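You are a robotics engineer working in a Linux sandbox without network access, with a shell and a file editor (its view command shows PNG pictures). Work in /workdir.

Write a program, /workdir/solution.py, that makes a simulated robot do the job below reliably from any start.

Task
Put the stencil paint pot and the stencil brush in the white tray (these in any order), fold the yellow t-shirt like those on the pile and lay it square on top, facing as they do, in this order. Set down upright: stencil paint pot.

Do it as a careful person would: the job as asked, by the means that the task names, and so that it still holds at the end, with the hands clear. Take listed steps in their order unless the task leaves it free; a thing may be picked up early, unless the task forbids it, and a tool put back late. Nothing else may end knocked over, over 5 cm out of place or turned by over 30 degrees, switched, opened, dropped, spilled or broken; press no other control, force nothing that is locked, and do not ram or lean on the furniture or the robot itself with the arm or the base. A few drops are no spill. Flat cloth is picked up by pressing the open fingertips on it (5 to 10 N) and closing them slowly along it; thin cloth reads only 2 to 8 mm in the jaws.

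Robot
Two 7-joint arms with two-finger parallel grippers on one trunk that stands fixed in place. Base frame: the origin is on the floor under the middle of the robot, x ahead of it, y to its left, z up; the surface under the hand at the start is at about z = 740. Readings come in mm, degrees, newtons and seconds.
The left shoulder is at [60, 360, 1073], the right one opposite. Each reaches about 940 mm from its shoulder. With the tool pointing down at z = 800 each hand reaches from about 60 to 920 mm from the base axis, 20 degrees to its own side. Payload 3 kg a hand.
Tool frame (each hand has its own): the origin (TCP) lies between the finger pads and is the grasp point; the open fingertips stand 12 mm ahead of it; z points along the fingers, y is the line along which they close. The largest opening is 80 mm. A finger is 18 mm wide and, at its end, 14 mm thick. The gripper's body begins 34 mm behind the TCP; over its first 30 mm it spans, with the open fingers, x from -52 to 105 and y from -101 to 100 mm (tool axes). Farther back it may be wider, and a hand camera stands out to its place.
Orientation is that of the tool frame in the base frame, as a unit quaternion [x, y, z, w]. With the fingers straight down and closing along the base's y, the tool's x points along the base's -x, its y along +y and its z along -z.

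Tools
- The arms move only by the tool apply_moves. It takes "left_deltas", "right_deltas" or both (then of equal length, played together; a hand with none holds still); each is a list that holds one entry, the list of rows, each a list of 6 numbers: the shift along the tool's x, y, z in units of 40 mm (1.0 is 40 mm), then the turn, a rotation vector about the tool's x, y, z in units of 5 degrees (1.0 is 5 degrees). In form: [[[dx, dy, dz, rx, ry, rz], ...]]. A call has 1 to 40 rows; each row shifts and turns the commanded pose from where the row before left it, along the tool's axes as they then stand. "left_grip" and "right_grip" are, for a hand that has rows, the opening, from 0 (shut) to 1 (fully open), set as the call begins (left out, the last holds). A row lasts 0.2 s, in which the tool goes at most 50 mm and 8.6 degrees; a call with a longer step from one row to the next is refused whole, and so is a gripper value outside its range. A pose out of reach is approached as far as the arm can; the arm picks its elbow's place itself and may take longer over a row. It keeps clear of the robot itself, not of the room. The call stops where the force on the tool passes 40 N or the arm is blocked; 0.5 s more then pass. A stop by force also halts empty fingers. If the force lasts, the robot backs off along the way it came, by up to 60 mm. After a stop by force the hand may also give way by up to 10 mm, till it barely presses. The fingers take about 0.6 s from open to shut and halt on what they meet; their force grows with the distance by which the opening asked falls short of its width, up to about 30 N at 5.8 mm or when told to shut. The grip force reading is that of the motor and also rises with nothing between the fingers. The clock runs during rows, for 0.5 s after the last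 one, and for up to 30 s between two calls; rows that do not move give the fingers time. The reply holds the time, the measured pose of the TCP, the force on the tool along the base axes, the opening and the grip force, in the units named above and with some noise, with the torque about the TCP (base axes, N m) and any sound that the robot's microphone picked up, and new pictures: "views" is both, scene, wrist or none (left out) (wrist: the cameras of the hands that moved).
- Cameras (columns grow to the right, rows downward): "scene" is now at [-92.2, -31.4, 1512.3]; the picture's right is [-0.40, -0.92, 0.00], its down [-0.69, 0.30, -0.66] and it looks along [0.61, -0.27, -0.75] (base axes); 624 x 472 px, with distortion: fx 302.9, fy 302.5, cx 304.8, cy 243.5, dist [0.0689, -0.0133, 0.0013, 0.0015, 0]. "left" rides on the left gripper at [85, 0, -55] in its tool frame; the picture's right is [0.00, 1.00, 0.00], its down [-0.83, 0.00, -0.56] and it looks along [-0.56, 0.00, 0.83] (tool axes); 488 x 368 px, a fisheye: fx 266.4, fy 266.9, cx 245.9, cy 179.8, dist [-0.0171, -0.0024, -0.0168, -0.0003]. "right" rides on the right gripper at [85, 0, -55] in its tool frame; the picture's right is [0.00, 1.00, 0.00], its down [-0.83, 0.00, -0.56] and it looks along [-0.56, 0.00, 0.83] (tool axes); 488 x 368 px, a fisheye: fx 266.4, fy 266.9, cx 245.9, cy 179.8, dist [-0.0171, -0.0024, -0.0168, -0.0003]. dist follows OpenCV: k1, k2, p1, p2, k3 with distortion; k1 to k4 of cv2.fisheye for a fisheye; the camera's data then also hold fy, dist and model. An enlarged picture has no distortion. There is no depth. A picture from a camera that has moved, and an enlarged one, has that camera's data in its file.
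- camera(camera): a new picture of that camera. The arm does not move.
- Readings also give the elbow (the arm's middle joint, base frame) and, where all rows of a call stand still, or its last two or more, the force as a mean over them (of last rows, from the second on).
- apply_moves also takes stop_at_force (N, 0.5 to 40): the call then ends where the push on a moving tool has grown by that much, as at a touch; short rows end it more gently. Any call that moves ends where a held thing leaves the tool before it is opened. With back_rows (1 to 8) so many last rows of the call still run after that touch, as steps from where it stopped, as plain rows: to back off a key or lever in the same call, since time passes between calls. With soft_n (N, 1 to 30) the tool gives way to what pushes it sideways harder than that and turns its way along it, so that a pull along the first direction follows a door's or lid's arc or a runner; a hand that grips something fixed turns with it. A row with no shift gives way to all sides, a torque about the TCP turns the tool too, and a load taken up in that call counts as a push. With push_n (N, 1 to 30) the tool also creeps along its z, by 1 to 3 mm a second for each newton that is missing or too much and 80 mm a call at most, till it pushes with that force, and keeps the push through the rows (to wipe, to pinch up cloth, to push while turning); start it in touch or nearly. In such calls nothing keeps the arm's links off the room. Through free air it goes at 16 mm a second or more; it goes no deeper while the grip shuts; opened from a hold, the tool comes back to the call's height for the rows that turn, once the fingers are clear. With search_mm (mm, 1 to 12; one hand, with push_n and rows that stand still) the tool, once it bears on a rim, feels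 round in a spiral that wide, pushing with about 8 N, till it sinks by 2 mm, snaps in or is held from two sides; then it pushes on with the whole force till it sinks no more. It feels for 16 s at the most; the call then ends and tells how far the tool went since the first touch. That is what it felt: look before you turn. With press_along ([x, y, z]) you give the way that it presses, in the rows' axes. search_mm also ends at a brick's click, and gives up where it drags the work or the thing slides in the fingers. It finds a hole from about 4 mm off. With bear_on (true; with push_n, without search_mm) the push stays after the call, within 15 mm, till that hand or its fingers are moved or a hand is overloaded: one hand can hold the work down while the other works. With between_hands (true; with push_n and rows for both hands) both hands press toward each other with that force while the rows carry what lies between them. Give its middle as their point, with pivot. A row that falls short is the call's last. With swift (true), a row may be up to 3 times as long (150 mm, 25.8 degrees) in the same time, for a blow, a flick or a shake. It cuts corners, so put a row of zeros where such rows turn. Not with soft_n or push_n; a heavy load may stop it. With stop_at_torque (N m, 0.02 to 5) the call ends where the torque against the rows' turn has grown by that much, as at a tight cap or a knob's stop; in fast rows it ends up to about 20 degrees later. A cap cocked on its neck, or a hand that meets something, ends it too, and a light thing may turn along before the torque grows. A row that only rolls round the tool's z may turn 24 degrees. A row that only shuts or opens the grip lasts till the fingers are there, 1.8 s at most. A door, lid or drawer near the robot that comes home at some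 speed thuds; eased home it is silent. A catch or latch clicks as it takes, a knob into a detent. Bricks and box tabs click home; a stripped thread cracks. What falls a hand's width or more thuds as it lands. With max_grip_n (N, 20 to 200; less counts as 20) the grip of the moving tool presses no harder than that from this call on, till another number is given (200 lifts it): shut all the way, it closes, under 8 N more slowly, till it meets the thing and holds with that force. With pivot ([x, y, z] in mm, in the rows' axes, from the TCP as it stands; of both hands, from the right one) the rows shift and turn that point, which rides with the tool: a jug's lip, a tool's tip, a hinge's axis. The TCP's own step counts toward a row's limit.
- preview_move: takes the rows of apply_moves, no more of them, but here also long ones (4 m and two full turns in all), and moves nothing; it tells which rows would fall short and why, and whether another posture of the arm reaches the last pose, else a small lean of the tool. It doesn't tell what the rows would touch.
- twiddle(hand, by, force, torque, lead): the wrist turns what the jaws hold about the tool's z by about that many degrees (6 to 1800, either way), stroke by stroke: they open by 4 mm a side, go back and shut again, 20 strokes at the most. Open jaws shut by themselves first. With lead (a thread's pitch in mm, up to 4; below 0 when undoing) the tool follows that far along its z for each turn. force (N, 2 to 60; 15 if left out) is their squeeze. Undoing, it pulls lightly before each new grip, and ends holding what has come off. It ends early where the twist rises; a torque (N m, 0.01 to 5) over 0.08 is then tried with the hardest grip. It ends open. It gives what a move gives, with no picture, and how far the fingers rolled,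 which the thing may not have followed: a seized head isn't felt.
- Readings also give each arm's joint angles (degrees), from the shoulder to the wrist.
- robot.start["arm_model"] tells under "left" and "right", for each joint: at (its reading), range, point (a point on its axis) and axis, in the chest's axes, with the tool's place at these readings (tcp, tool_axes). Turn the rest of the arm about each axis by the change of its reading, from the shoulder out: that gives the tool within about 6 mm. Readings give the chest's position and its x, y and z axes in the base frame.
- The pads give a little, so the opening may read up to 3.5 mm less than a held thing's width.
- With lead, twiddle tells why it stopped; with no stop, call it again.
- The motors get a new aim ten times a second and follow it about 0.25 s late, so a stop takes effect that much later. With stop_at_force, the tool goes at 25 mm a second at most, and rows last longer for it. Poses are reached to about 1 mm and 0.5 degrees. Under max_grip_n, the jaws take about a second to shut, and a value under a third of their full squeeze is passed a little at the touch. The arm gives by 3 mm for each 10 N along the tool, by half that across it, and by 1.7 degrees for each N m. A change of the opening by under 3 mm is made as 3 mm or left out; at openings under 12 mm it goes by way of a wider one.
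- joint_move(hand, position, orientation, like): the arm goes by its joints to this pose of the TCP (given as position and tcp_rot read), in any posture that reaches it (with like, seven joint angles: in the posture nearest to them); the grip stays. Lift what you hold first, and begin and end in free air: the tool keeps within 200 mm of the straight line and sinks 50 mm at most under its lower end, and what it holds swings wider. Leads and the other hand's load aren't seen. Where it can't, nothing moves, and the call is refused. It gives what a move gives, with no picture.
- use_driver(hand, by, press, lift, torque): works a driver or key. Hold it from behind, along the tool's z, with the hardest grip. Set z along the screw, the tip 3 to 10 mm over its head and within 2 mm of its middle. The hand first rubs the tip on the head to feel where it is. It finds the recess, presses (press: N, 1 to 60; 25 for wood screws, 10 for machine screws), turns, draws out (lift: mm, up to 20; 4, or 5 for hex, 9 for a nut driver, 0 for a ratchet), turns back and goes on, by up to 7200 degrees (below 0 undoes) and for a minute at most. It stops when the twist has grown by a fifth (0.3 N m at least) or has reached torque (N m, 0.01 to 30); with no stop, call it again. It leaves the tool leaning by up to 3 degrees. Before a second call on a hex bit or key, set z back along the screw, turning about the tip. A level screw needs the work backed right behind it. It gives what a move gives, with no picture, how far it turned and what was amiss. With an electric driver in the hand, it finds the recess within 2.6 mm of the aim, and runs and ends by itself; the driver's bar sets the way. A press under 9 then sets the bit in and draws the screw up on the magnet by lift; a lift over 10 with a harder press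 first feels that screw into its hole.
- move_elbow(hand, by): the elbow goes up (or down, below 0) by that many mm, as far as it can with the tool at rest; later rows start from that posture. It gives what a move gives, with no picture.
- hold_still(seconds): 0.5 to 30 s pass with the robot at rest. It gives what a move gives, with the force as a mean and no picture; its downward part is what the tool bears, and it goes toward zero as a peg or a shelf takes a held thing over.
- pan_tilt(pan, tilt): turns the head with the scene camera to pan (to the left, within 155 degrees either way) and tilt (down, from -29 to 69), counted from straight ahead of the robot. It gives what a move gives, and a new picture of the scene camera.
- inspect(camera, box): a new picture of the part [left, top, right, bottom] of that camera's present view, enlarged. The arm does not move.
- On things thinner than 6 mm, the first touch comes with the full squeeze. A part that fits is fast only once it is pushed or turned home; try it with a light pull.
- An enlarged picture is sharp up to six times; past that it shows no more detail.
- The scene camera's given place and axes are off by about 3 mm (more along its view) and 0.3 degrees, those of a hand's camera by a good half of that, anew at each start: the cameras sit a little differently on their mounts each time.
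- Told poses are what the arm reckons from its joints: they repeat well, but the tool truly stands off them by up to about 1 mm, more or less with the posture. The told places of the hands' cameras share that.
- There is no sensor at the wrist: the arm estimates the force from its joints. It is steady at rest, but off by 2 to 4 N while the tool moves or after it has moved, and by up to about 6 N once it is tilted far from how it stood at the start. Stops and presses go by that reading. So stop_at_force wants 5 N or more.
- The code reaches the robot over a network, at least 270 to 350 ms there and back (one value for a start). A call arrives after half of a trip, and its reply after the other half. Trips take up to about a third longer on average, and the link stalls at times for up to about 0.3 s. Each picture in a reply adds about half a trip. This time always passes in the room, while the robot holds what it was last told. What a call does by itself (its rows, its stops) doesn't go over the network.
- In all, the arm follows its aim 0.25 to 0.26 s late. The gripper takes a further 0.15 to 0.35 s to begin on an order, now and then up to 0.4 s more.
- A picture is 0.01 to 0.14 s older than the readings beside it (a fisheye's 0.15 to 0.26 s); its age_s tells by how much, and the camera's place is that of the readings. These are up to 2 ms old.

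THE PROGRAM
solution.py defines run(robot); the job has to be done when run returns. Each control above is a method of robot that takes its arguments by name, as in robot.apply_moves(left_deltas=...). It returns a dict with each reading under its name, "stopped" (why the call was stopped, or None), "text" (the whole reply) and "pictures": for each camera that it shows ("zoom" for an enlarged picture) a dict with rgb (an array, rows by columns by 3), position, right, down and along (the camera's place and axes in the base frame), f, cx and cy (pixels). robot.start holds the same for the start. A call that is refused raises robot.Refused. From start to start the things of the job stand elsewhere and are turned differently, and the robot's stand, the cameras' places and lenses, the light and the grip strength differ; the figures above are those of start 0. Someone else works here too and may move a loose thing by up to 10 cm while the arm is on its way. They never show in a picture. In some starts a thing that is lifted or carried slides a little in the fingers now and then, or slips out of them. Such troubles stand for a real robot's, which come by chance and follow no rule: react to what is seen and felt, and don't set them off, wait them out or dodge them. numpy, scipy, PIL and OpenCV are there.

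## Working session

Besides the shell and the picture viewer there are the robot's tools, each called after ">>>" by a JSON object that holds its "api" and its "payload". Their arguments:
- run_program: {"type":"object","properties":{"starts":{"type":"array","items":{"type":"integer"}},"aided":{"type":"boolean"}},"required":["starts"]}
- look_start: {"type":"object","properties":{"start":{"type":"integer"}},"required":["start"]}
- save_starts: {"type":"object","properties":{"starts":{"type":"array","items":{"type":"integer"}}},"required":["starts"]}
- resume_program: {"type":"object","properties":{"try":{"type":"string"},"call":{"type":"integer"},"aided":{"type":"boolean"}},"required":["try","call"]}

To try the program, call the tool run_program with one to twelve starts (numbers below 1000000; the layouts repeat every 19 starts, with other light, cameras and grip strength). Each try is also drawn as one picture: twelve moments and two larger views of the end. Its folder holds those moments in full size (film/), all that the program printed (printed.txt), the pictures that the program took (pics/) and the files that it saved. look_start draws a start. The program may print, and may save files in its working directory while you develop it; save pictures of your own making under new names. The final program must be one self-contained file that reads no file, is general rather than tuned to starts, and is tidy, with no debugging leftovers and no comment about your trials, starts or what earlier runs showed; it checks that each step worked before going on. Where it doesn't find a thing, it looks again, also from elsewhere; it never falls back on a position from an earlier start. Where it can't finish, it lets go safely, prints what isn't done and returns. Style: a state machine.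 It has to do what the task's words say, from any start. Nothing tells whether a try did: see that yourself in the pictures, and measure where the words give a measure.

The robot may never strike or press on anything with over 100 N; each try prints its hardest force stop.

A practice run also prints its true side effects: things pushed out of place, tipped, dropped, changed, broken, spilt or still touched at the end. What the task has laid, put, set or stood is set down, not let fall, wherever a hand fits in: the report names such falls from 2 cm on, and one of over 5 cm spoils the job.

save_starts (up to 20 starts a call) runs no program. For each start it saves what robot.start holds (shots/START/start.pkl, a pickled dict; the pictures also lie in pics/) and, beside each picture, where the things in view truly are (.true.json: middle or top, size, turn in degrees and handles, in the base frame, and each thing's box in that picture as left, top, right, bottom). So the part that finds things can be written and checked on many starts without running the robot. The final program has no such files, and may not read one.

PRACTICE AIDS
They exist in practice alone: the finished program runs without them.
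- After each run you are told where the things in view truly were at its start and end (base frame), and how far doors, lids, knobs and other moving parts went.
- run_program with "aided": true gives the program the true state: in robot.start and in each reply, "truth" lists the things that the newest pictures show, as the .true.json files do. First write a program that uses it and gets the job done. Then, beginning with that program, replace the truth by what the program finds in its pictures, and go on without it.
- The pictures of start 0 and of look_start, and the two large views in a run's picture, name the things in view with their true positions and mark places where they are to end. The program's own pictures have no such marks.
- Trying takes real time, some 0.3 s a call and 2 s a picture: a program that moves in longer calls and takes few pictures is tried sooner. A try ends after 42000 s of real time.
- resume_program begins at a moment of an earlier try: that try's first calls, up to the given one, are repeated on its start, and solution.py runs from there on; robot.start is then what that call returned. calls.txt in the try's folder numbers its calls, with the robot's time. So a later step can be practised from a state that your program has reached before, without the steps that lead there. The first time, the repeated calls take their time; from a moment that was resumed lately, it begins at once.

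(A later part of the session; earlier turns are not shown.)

View /tmp/m2.png

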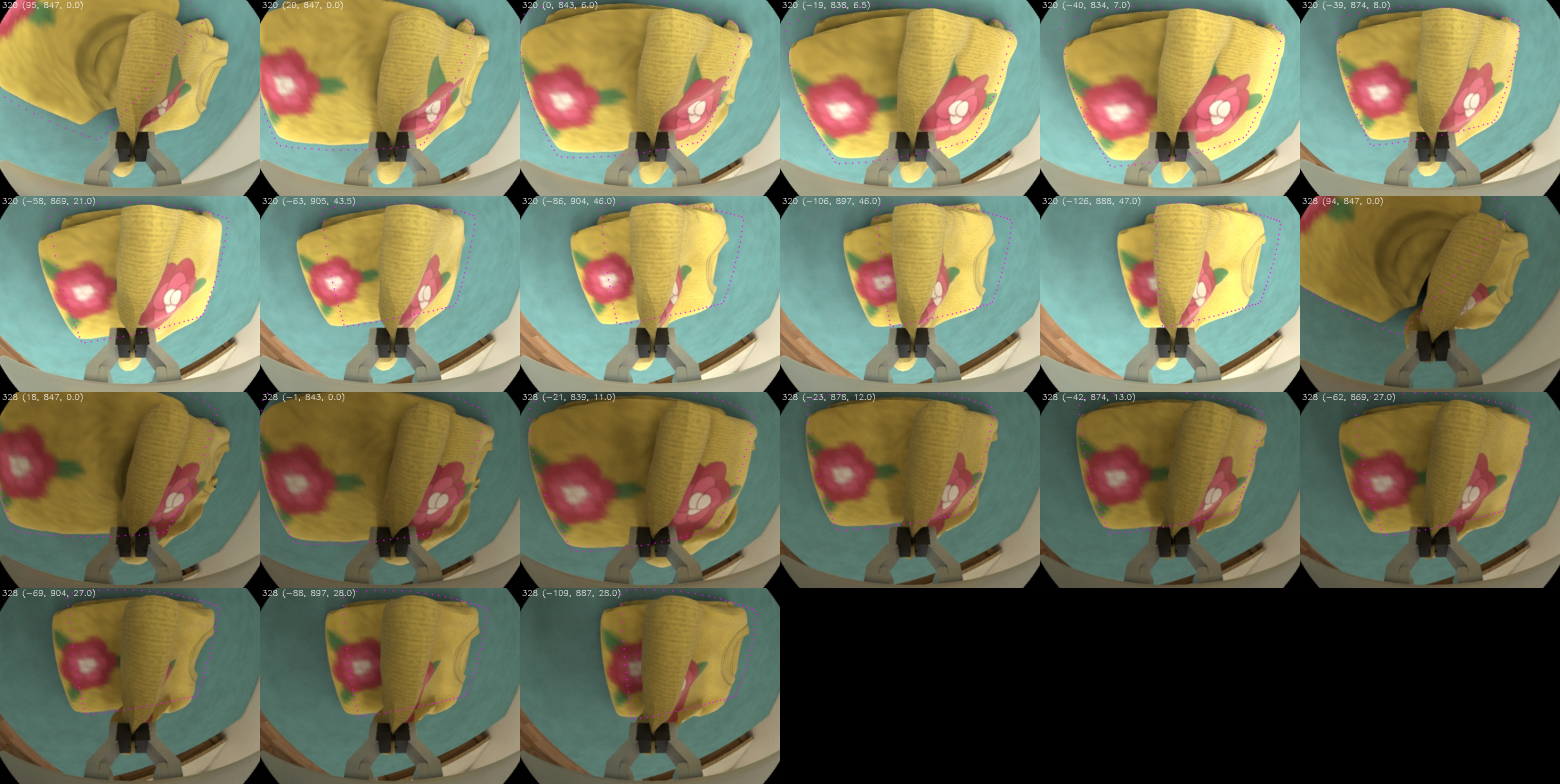

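```bash
cd /workdir; ls; cmp solution.py dev/old/solution_032.py && echo same; wc -l solution.py; cat dev/p5_job.py
```

```text
dev
pics
runs
shots
solution.py
start0
tab.py
same
1490 solution.py


# ---------------------------------------------------------------- the job

# Head pan and the places of the left and the right hand, from which to look over the table.
LOOKOUTS = [(-12, (540, 210), (570, -480)), (5, (440, 330), (470, -640)), (-30, (620, 0), (640, -330))]
LEFT_PARKED = pose((520, 330), 1050, -85, (0, -20))
PINCH_PUSH, SLIDE_PUSH = 7.0, 6.0
MOST_SETBACKS, MOST_VISITS = 10, 12


class Job:
    """The state machine: each state is a method that does one step, checks it and returns the next state."""

    def __init__(self, robot):
        self.arms = Arms(robot)
        self.waiting = [POT, BRUSH]
        self.to_do = ['fold the t-shirt', 'lay the t-shirt square on the pile']
        self.begin_again = self.look_around      # the state to take up after a setback
        self.holding = set()                     # the hands that have closed on something
        self.surveyed = self.seen = None         # the newest views from a lookout, and along the shirt
        self.found = {}                          # where each item is
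        self.table_edge = self.tray = self.pile = self.shirt = None
        self.gripped = None                      # the pose in which the item was taken
        self.fold_line = self.strip = self.strip_sizes = self.size = None      # measures of the folds so far
        self.tow_start = self.tow_way = None
        self.lift = 0.0                          # how much higher the shirt is drawn, once the pile has slid

    def run(self):
        state, visits, setbacks = self.look_around, {}, 0
        while state:
            visits[state] = visits.get(state, 0) + 1
            try:
                if setbacks > MOST_SETBACKS or visits[state] > MOST_VISITS:
                    raise Trouble('too many attempts to ' + state.__name__.replace('_', ' '))
                state = state()
            except (Setback, self.arms.robot.Refused) as setback:
                print('Setback:', setback)
                self.let_go()
                state, setbacks = self.begin_again, setbacks + 1
            except Trouble as trouble:
                print('Stopping:', trouble)
                self.let_go()
                break
        left = [f'put the {item.name} in the tray' for item in self.waiting] + self.to_do
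        print('Not done: ' + '; '.join(left) if left else 'Done.')

    def let_go(self):
        """Lower whatever the hands hold until it rests, open them and lift them clear."""
        arms = self.arms
        try:
            arms.stay(HANDS, 3)     # fingers that have lost their hold take a moment to shut
            holding = [h for h in self.holding if arms.gap(h) > 1]
            if holding:
                arms.move({h: raised(arms.pose(h), CLOTH_Z + 10 - arms.pose(h)[2]) for h in holding}, stop_at_force=7)
            for h in self.holding:
                arms.stay([h], grip=min(arms.gap(h) + 22, OPEN))
            self.holding = set()
            arms.move({h: raised(arms.pose(h), max(0, TABLE + 200 - arms.pose(h)[2])) for h in HANDS})
        except (Setback, arms.robot.Refused) as setback:
            print('Could not lift the hands clear:', setback)

    # -------- looking

    @staticmethod
    def views(reply, *cameras):
        return [View(reply['pictures'][camera], on_hand=camera != 'scene') for camera in cameras]

    def survey(self, pan, left, right):
        """The views of the left hand, the head and the right hand from a lookout."""
        arms = self.arms
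        if not self.surveyed or self.surveyed[0] != (pan, arms.state['t']):
            if abs(arms.state['head pan, tilt'][0] - pan) > 2:
                arms.call('pan_tilt', pan=pan, tilt=48)
            reply = arms.move(dict(left=pose(left, 1100), right=pose(right, 1100)), grip=45, views='both')
            self.surveyed = (pan, arms.state['t']), self.views(reply, 'left', 'scene', 'right')
        return self.surveyed[1]

    def search(self, name, find):
        """What a function finds in the views from the first lookout that shows it."""
        found = first_found(find(self.survey(*lookout)) for lookout in LOOKOUTS)
        if found is None:
            raise Trouble(name + ' was not found')
        return found

    def look_down(self, hand, xy, z, yaw=None, **options):
        """The view of a hand that stands over a place, a little short of it."""
        yaw = self.arms.easiest_yaw(hand, xy) if yaw is None else yaw
        above = pose(xy - 0.2 * (z - TABLE - 100) * heading(yaw), z, yaw)
        view, = self.views(self.arms.move({hand: above}, views='wrist', **options), hand)
        self.arms.untwist(hand)
        return view

    def without_print(self, view):
        return view.without(self.shirt.moved(*PRINT_ON_SHIRT).place(rectangle((130, 130))), TABLE + 6)

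    def search_item(self, item):
        self.found[item] = self.search('the ' + item.name, lambda views: first_found(
            find_item(self.without_print(view), item, self.tray, LEFT_HALF) for view in views[:2]))

    def look_at_pile(self, rough, shirt_outline):
        """The pile's frame as seen from above it, or None."""
        if rough is None:
            return None
        view = self.look_down('right', rough.origin, 1050, grip=OPEN)
        return measure_pile([view.without(shirt_outline, TABLE + 35)], rough)

    def search_pile(self, shirt_outline):
        return self.search('the pile', lambda views: self.look_at_pile(
            spot_pile([view.without(shirt_outline, TABLE + 35) for view in views]), shirt_outline))

    def look_around(self):
        """Find the shirt, the tray and what is to go into it."""
        self.shirt = self.search('the t-shirt', find_shirt)
        self.table_edge = self.search("the table's edge", lambda views: find_table_edge(views[1]))
        self.tray = self.search('the tray', lambda views: first_found(find_tray(view, LEFT_HALF) for view in views[:2]))
        for item in self.waiting:
            self.search_item(item)
        return self.pick_up

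    # -------- the pot and the brush

    def obstacles(self):
        return np.concatenate([tray_walls(self.tray)] + [found.obstacles() for found in self.found.values()])

    def others(self, item):
        return np.concatenate([found.obstacles() for other, found in self.found.items() if other is not item])

    def look_for_item(self):
        self.search_item(self.waiting[0])
        return self.pick_up

    def plan_grip(self, found):
        others = self.others(found.item)
        _, last_yaw = plan_spot(self.arms, found, self.tray, others)
        return plan_grip(self.arms, found, np.r_[tray_walls(self.tray), others], last_yaw)

    def home_in(self, item):
        """Bring the left hand close over an item, following it until two looks agree; the grip and its room."""
        arms, found, z = self.arms, self.found[item], TABLE + 160
        grip, opening, _ = self.plan_grip(found)
        for _ in range(8):
            rise = raised(arms.pose('left'), max(0, z - arms.pose('left')[2]))
            reply = arms.move(dict(left=rise), dict(left=pose(grip, z, grip[3])), grip=opening, views='wrist')
            view = self.without_print(*self.views(reply, 'left'))
            if found.floor == TRAY_FLOOR and z == TABLE + 160:
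                self.follow_tray(find_tray(view, around(self.tray.origin, 200)))
            seen = find_item(view, item, self.tray, around(found.frame.origin, 160))
            if seen is None:
                raise Setback(f'the {item.name} is no longer where it was seen')
            self.found[item] = seen
            grip, opening, room = self.plan_grip(seen)
            turn = 999 if seen.upright else 12
            if seen.upright != found.upright or not seen.frame.near(found.frame, 20, turn):
                z = TABLE + 160
            elif z < TABLE + 160 and seen.frame.near(found.frame, 5, turn):
                arms.move(dict(left=pose(grip, z, grip[3])), grip=opening)
                return grip, room
            else:
                z = max(seen.top + 35, self.others(item)[:, 3].max() + 14)
            found = seen
        raise Setback(f'the {item.name} does not stay in place')

    def pick_up(self):
        """Take the next item with the left hand, or first make room for the fingers."""
        arms, item = self.arms, self.waiting[0]
        self.begin_again = self.look_for_item
        grip, room = self.home_in(item)
        found = self.found[item]
        if room < -1 and found.floor == TRAY_FLOOR:
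            return self.check_tray if found.upright else self.roll_clear
        if room < -1 and self.waiting == [POT, BRUSH]:
            self.waiting.reverse()
            return self.pick_up
        if arms.move(dict(left=grip), stop_at_force=8)['stopped']:
            raise Setback(f'the fingers met something on their way down to the {item.name}')
        self.holding = {'left'}
        arms.stay(['left'], grip=0)
        if not -10 < arms.gap('left') - 2 * item.radius < 2:
            raise Setback(f'the fingers did not close on the {item.name}')
        self.gripped, found.hold = arms.pose('left'), grip[2]
        return self.stand_up if item.must_stand and not found.upright else self.put_in_tray

    def roll_clear(self):
        """Roll an item that lies against the tray's wall toward the middle, under the shut fingertips."""
        arms, found = self.arms, self.found[self.waiting[0]]
        way = found.frame.v * np.sign(found.frame.local(self.tray.origin)[1])
        touch = found.frame.origin + way * (4 if found.top < TRAY_RIM else -9)
        on_top = pose(touch, found.top + 12, arms.pose('left')[3])
        arms.move(dict(left=raised(on_top, 22)), grip=0)
        arms.move(dict(left=raised(on_top, -8)), step=2.5, stop_at_force=5)
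        arms.move(dict(left=arms.pose('left') + np.r_[36 * way, 0, 0, 0, 0]), step=4, push_n=5)
        return self.pick_up

    def carry(self, *poses, **options):
        """Move the left hand with its item, which has to stay in the fingers."""
        reply = self.arms.move(*[dict(left=p) for p in poses], **options)
        if self.arms.gap('left') < self.waiting[0].radius or 'left the tool' in (reply['stopped'] or ''):
            raise Setback(f'the {self.waiting[0].name} slipped from the fingers')
        return reply

    def set_down(self, resting):
        """Lower the item until it touches, slowly near the pose where it should, and let go of it."""
        arms = self.arms
        if not self.carry(raised(resting, 8), stop_at_force=6)['stopped']:
            self.carry(raised(resting, -12), step=1.5, stop_at_force=6)
        if arms.pose('left')[2] > resting[2] + 22:
            raise Setback(f'the {self.waiting[0].name} met something on its way down')
        arms.stay(['left'], grip=arms.gap('left') + 14)
        self.holding = set()

    def stand_up(self):
        """Tip a lying pot most of the way up on a free piece of table; let go, it settles on its foot."""
        arms, item = self.arms, self.waiting[0]
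        places = self.gripped[:2] + np.stack(np.meshgrid(*[np.arange(-200, 201, 20)] * 2), -1).reshape(-1, 2)
        yaw = bearing(arms.outward('left', self.gripped[:2])) - 90
        room = room_for(Frame((0, 0), yaw).moved(90, 0), (260, 210), TABLE, places,
                        np.r_[tray_walls(self.tray), self.others(item)])
        merit = np.minimum(room, 20) + np.minimum(reach_margin(arms, 'left', places) - 60, 0) \
            - 0.1 * length(places - self.gripped[:2]) - 0.5 * np.maximum(places[:, 1] - 300, 0)
        place, lean = places[merit.argmax()], -62 * heading(yaw)
        self.carry(raised(self.gripped, 55), pose(place, self.gripped[2] + 55, yaw), pose(place, TABLE + 65, yaw, lean))
        self.set_down(pose(place, TABLE + 33, yaw, lean))
        p = arms.pose('left')
        drawn_back = p - np.r_[50 * tool_axes(p)[:, 2], 0, 0, 0]
        arms.move(dict(left=drawn_back), dict(left=pose(place, TABLE + 180, yaw)), step=25)
        self.found[item] = Found(item, True, Frame(place, 0), TABLE)
        return self.pick_up

    def follow_tray(self, seen):
        """Take over a new measure of the tray; what stands in it has gone along."""
        if seen is None:
            return
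        old, self.tray = self.tray, Frame(seen.origin, self.tray.angle + wrap(seen.angle - self.tray.angle, 180))
        if not self.tray.near(old, 12, 8):
            for found in self.found.values():
                if found.floor == TRAY_FLOOR:
                    found.frame = self.tray.moved(*old.local(found.frame.origin), found.frame.angle - old.angle)

    def put_in_tray(self):
        """Carry the item over the tray, see that the tray is still there, and set it down."""
        arms, item = self.arms, self.waiting[0]
        held = self.found[item]
        z = self.gripped[2] - held.floor + TABLE + CARRY_HEIGHT
        lean = Frame((0, 0), self.gripped[3]).local(self.gripped[4:])       # kept, so that the item stays level
        for _ in range(3):
            spot, yaw = plan_spot(arms, held, self.tray, self.others(item))
            start = arms.pose('left')
            by = plan_way(arms, start[:2], spot, item.radius, self.others(item))
            over = pose(spot, z, yaw, Frame((0, 0), yaw).place(lean))
            reply = self.carry(raised(start, z - start[2]), np.r_[by, z, (start[3:] + over[3:]) / 2], over,
                               step=35, views='wrist')
            seen = find_tray(*self.views(reply, 'left'), around(self.tray.origin, 240))
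            if seen is None or seen.near(self.tray, 14, 8, period=90):
                break
            self.follow_tray(seen)
        self.set_down(raised(over, TRAY_FLOOR - TABLE - CARRY_HEIGHT))
        self.found[item] = Found(item, held.upright, Frame(spot, yaw), TRAY_FLOOR)
        return self.check_tray

    def check_tray(self):
        """Look into the tray: whatever has been put there has to be in it as wanted."""
        arms, later = self.arms, self.waiting[1:]
        p = arms.pose('left')
        arms.move(dict(left=raised(p, TABLE + 150 - p[2])))
        view = self.without_print(self.look_down('left', self.tray.origin, TABLE + 200, grip=OPEN))
        self.follow_tray(find_tray(view, around(self.tray.origin, 200)))
        seen = {item: find_item(view, item, self.tray, around(self.tray.origin, 130))
                for item in self.found if item not in later}
        good = {item: found for item, found in seen.items() if found and found.as_wanted(self.tray)}
        self.found.update(good)
        self.waiting = [item for item in seen if item not in good] + later
        if len(good) < len(seen):
            raise Setback(f'the {self.waiting[0].name} is not in the tray as it should be')
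        return self.pick_up if self.waiting else self.prepare_fold

    # -------- handling cloth

    def pinch(self, poses, opening):
        """Press the open fingertips on the cloth and close them along it, again where they come up empty."""
< truncated lines 291-340 >
...    """Find the flat shirt and the pile afresh."""
        self.begin_again = self.prepare_fold
        self.shirt = self.search('the t-shirt, lying flat,', find_shirt)
        self.pile = self.search_pile(self.shirt.place(SHIRT))
        self.arms.move(dict(right=pose(self.shirt(200, 0), 1000)))
        return self.draw_nearer

    def draw_nearer(self):
        """Slide the flat shirt toward the robot where a hand would not reach its hold."""
        plan = plan_slide(self.arms, self.shirt, self.pile, self.tray, self.table_edge)
        if plan:
            press, way = plan
            self.slide([pose(xy, CLOTH_Z, self.shirt.angle) for xy in (press, press + way)], opening=60)
            self.shirt = self.search('the t-shirt, lying flat,', find_shirt)
        return self.fold_first_side

    def fold_first_side(self):
        """Lift the shirt by its left fold line and lay it down on its face, with that side under the hands."""
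        arms, span = self.arms, SHOULDER_HOLD - HEM_HOLD
        laid = plan_lay(arms, self.pile, self.tray, self.obstacles(), self.table_edge)

        def hold(line, z, lean=0):
            return dict(left=pose(line(-span / 2, 0), z, line.angle, lean * line.v),
                        right=pose(line(span / 2, 0), z, line.angle + 180, lean * line.v))

        start, end = self.shirt.moved(HEM_HOLD + span / 2, LIFT_LINE), laid.moved(HEM_HOLD + span / 2, LAID_LINE)
        views = self.views(arms.move(hold(start, 860), grip=45, views='wrist'), *HANDS)
        plane = Map(views, self.shirt, (-60, 500), (-60, 260), TABLE + 2)
        if not lies_as(plane, SHIRT):
            raise Setback('the t-shirt is no longer where it was seen')
        self.pinch(hold(start, CLOTH_Z), 45)
        self.draw(hold(start, 770), hold(start.moved(0, 0, -4), 830), step=32)
        swing = [hold(start.moved(0, 0, -18).toward(end.moved(0, 325), share), 1135) for share in np.linspace(0, 1, 4)]
        self.draw(hold(start.moved(0, 0, -8), 900), *swing, step=32)
        lay = ((320, 1085, 0), (230, 1000, 0), (140, 905, 0), (50, 810, 4), (0, 765, 12))
        self.draw(*[hold(end.moved(0, v), z, lean) for v, z, lean in lay], step=25)
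        self.release(25)
        self.shirt, self.begin_again = laid, self.check_first_side
        arms.move(hold(end.moved(0, -15), 800, 12), hold(end, 880))
        return self.check_first_side

    def check_first_side(self):
        """Measure the first fold; the second one makes up for where it came to lie."""
        for shift in (50, 0, 100):
            self.seen = self.look_along(self.shirt.moved(0, shift))
            fit = Fit(self.seen, 'cloth', TABLE + 4, self.shirt, one_side_folded, (90, 90))
            if fit.agreement > 0.55:
                self.shirt = fit.frame
                self.fold_line = dict(zip(HANDS, np.clip(FOLDED[1] - fit.sizes, 85, 105) + (0, 3)))
                self.strip = fit.frame.moved(0, FOLDED[1] / 2 - fit.sizes.mean())
                self.begin_again = self.check_second_side
                return self.fold_second_side
        raise Trouble('the first side of the t-shirt did not fold in')

    def side_edges(self):
        """How far the cloth reaches out on the second side, at the hold of each hand that has some to fold."""
        plane = Map(self.seen, self.shirt, (0, 440), (100, 300), TABLE + 4, cell=2.0)
        cloth = plane['cloth']
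        edges = {h: 100 + plane.cell * cloth[np.abs(plane.u[:, 0] - SIDE_HOLDS[h][0]) < 7].sum(1).min() for h in HANDS}
        return {h: edge for h, edge in edges.items() if edge > self.fold_line[h] + 40}

    def fold_second_side(self):
        """Take the other side by its hem and its sleeve and swing it over onto the back."""
        shirt, edges, opening, bite = self.shirt, self.side_edges(), 42, 28
        if not edges:
            return self.check_second_side

        def swing(angle, dz=0, dv=0):
            poses = {}
            for h, edge in edges.items():
                radius = edge - bite - self.fold_line[h] + opening / 4 - 4
                v = edge - bite + opening / 2 + radius * (np.cos(np.radians(angle)) - 1)
                layers = 10 if h == 'left' else 16
                z = CLOTH_Z + 0.85 * radius * np.sin(np.radians(angle)) + layers * min(1, angle / 90)
                poses[h] = pose(shirt(SIDE_HOLDS[h][0], v + dv), z + dz, shirt.angle + (0 if h == 'left' else 180),
                                12 * shirt.v * max(0, angle / 90 - 1))
            return poses

        self.arms.move(swing(0, 80), grip=opening)
        self.pinch(swing(0), opening)
        self.draw(*[swing(angle) for angle in (20, 45, 70, 95, 120, 145, 165, 180)], step=28)
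        self.release(25)
        self.arms.move(swing(180, -4, -25), step=13)      # wipes the pinched crease out
        self.arms.move(swing(180, 35, -30), swing(180, 120, -15))
        return self.check_second_side

    def check_second_side(self):
        """Measure the strip, or fold again what still lies out."""
        for shift in (5, 50, -40):
            self.seen = self.look_along(self.strip.moved(0, shift))
            if self.side_edges():
                return self.fold_second_side
            fit = Fit(self.seen, 'cloth', TABLE + 7, self.strip, both_sides_folded, (185, 185, 445))
            if fit.agreement > 0.6:
                self.strip, self.strip_sizes = fit.frame, fit.sizes
                return self.fold_hem
        raise Trouble('the sides of the t-shirt did not fold to a straight strip')

    def fold_hem(self):
        """Lift the hem, see how far that draws the shirt along, and lay it on the collar's end."""
        arms, strip = self.arms, self.strip
        for h in HANDS:
            arms.untwist(h)

        def hold(u, dz, spread=HEM_SPREAD + 2, leans=(15, -5)):     # leaning apart, the wrists pass each other
            return dict(left=pose(strip(u, spread), CLOTH_Z + dz, strip.angle - 90, leans[0] * strip.u),
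                        right=pose(strip(u, -spread), CLOTH_Z + dz, strip.angle + 90, leans[1] * strip.u))

        arms.move(dict(left=hold(6, 124, 110)['left'], right=hold(200, 144)['right']), hold(6, 84, 78), grip=36)
        self.pinch(hold(6, 5, HEM_SPREAD, (0, 0)), 36)
        self.draw(hold(10, 19, leans=(4, -1)), hold(10, 59), step=28)
        reply = self.draw(hold(10, 205), hold(60, 200), hold(120, 175), step=28, views='wrist')
        collar_end = both_sides_folded(*self.strip_sizes[:2], SHIRT_LENGTH)[1:-1]
        collar_end = [(280, collar_end[0][1])] + collar_end + [(280, collar_end[-1][1])]
        strip = strip.moved(self.strip_sizes[2] - SHIRT_LENGTH - HEM_DRAG, 0)
        fit = Fit(self.views(reply, *HANDS), 'cloth', TABLE + 7, strip, lambda: collar_end)
        strip = fit.frame if fit.agreement > 0.4 else strip
        end, leans = SHIRT_LENGTH - 40, (11, -9)
        self.draw(hold(end - 95, 140), hold(end - 35, 80, leans=leans), hold(end, 24, leans=leans), step=28)
        self.release(16)
        self.shirt, self.begin_again = strip.moved(SHIRT_LENGTH - FOLDED[0] / 2, 0), self.check_fold
        arms.move(hold(end + 30, 18, leans=leans), step=15)      # wipes the pinched creases out
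        arms.move(hold(end + 33, 60), dict(left=hold(end, 110)['left'], right=hold(end + 30, 190, 200)['right']))
        arms.move(dict(left=hold(end - 60, 210, 110)['left']))
        for h in HANDS:
            arms.untwist(h)
        arms.move(dict(left=LEFT_PARKED))
        return self.check_fold

    def look_at_folded(self):
        """Measure the folded shirt on the table."""
        easiest = self.arms.easiest_yaw('right', self.shirt.origin)
        for z, turn in ((1025, 0), (1100, -60), (1100, 60)):
            view = self.look_down('right', self.shirt.origin, z, easiest + turn, grip=OPEN)
            fit = find_folded([view.without(self.pile.place(rectangle(FOLDED)), PILE_TOP)], self.shirt)
            if fit:
                self.shirt, self.size = fit.frame, fit.sizes
                return
        raise Trouble('the folded t-shirt was not found')

    def check_fold(self):
        """Measure the folded shirt and the pile, and plan the way from one to the other."""
        self.look_at_folded()
        if np.abs(self.size - FOLDED).max() > 40:
            raise Trouble('the t-shirt did not fold to the size of those on the pile')
        self.to_do = self.to_do[-1:]
        outline = self.shirt.place(rectangle(self.size))
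        self.pile = self.look_at_pile(self.pile, outline) or self.search_pile(outline)
        self.tow_start, self.tow_way = plan_tow(self.arms, self.shirt, self.size[0], self.pile, self.obstacles(),
                                                self.table_edge)
        return self.line_up

    # -------- onto the pile

    def line_up(self):
        """Slide and turn the folded shirt to where its way onto the pile begins."""
        arms, now, goal = self.arms, self.shirt, self.tow_start
        if now.near(goal, 15, 5):
            return self.turn_over
        way, turn = goal.origin - now.origin, wrap(goal.angle - now.angle)
        beyond_reach = np.clip(arms.radius('right', goal.origin) - 765, 0, 50)
        lead = unit(way) * min(length(way) / 5, 25) - arms.outward('right', goal.origin) * beyond_reach
        press = Frame((0, 0), now.angle + turn / 2).local(lead)
        frames = [now.toward(goal, share) for share in np.linspace(0, 1, 2 + int(abs(turn) / 15))]
        self.slide([pose(frame.place(press), CLOTH_Z + 10, frame.angle) for frame in frames], opening=OPEN)
        self.shirt = goal
        self.look_at_folded()
        return self.line_up

    @staticmethod
    def at_edge(frame, u, z, lean=0):
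        """The right hand's pose on the shirt's lower edge, which runs across the frame's u."""
        return dict(right=pose(frame(u, 0), z, frame.angle + 90, lean * frame.u))

    def turn_over(self):
        """Draw the lower edge over the collar in a low arc, which rolls the shirt face up."""
        arms, at = self.arms, self.at_edge
        edge, end = self.shirt.moved(EDGE_INSET - self.size[0] / 2, 0), self.size[0] - EDGE_INSET + ROLL
        arms.move(at(edge, 0, 860, 6), grip=45)
        self.pinch(at(edge, 0, CLOTH_Z + 10, 6), 45)
        self.draw(at(edge, 0, 775, 6), at(edge, 15, TABLE + 85), step=25)
        self.begin_again = self.give_up_tow
        arc = ((70, 130, 0), (150, 150, -5), (250, 150, -10), (330, 132, -15), (end, 80, -15))
        reply = self.draw(*[at(edge, u, TABLE + z, lean) for u, z, lean in arc], step=25, views='wrist')
        behind = Map(self.views(reply, 'right'), edge.moved(end, 0), (-180, -160), (-60, 20), TABLE + 10)
        if behind['table'].sum() > behind['cloth'].sum():      # the collar is still tucked under
            self.draw(at(edge, end - 60, TABLE + 175, -10), at(edge, end - 30, TABLE + 150, -10),
                      at(edge, end + 10, TABLE + 80, -15), step=25)
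        return self.tow

    def give_up_tow(self):
        raise Trouble('the t-shirt was lost on its way to the pile')

    def tow_height(self, frame):
        """Low, so that the shirt spreads out; near the pile high enough to lift its edge onto it."""
        low = TABLE + np.interp(self.arms.radius('right', frame.origin), [780, TOW_REACH], [35, 70])
        to_pile = box_distance(self.pile, FOLDED, frame(-20, np.linspace(-92, 92, 7))).min()
        to_end = length(frame.origin - self.pile(TOW_END, 0))
        return min(np.interp(to_pile, [30, 140], [PILE_TOP + 65, low]),
                   PILE_TOP + np.interp(to_end, [0, 30, 120], [30, 45, 65]))

    def tow_along(self, frames):
        """Draw the shirt through frames; the hand's view from the last."""
        poses = [self.at_edge(frame, -self.lift / 4, self.tow_height(frame) + self.lift, -15) for frame in frames]
        return self.views(self.draw(*poses, step=32, views='wrist'), 'right')[0]

    def look_across(self, xy):
        """The left hand's view of a place that lies beyond its reach."""
        arms, way = self.arms, self.arms.outward('left', xy)
        near = pose(arms.shoulder['left'][:2] + 780 * way, 1200, bearing(way), 20 * way)
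        view, = self.views(arms.move(dict(left=near), views='wrist'), 'left')
        arms.move(dict(left=LEFT_PARKED))
        return view

    def tow(self):
        """Draw the shirt over the table, see how it trails, and steer it over the pile's far edge."""
        off = self.arms.pose('right')[:2] - self.tow_way[0].origin
        way = [Frame(frame.origin + off * max(0, 1 - i / 12), frame.angle) for i, frame in enumerate(self.tow_way)]
        way, last = way[2:-len(SWERVE)], way[-len(SWERVE):]
        turn = find_trailing(self.tow_along(way), way[-1])
        if turn is None:        # the held cloth hides its other end from the right hand's camera
            turn = find_trailing(self.look_across(way[-1](-150, 0)), way[-1])
        last = steer(self.arms, way[-1], turn, last, self.pile)
        self.tow_along(last[:3])
        self.tow_way = last[3:]
        return self.draw_on

    def draw_on(self):
        """Draw the shirt a step farther. A pile that slides along is followed, with less weight on it."""
        slid = pile_slide(self.tow_along(self.tow_way[:1]), self.pile)
        if slid > 7:
            self.pile, self.lift = self.pile.moved(-slid, 0), min(self.lift + 40, 75)
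            self.tow_way = [frame.moved(slid, 0) for frame in self.tow_way]
        else:
            self.tow_way.pop(0)
        return self.draw_on if self.tow_way else self.lay_down

    def lay_down(self):
        """Lower the held edge onto the pile's lower edge and let go."""
        arms, at = self.arms, self.at_edge
        end = Frame(self.pile(TOW_END, 0), self.tow_start.angle + wrap(self.pile.angle - self.tow_start.angle) - 180)
        self.draw(at(end, 0, PILE_TOP + 30, -15), step=15)
        self.release(30)
        self.begin_again = self.check_pile
        arms.move(at(end, 12, PILE_TOP + 70, -10), at(end, 0, 950))
        arms.untwist('right')
        return self.pat_flat

    def pat_flat(self):
        """Pat down the fold, which stands up where the hand has held it."""
        arms, pile = self.arms, self.pile
        easiest = arms.easiest_yaw('right', pile.origin)
        for u, v, opening in ((-40, 0, OPEN), (-75, -25, 60), (-75, 25, 60)):
            on_top = pose(pile(u, v), PILE_TOP + 26, easiest + wrap(pile.angle - easiest, 180))
            arms.move(dict(right=raised(on_top, 60)), dict(right=on_top), grip=opening, step=35)
            arms.move(dict(right=raised(on_top, 60)))
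        return self.check_pile

    def check_pile(self):
        """Look at the pile from above, with the hand clear of it."""
        view = self.look_down('right', self.pile.origin, 1050, grip=OPEN)
        if not lies_square(view, self.pile):
            raise Trouble('the t-shirt does not lie square on the pile')
        self.to_do.clear()
        return None


def run(robot):
    Job(robot).run()
```

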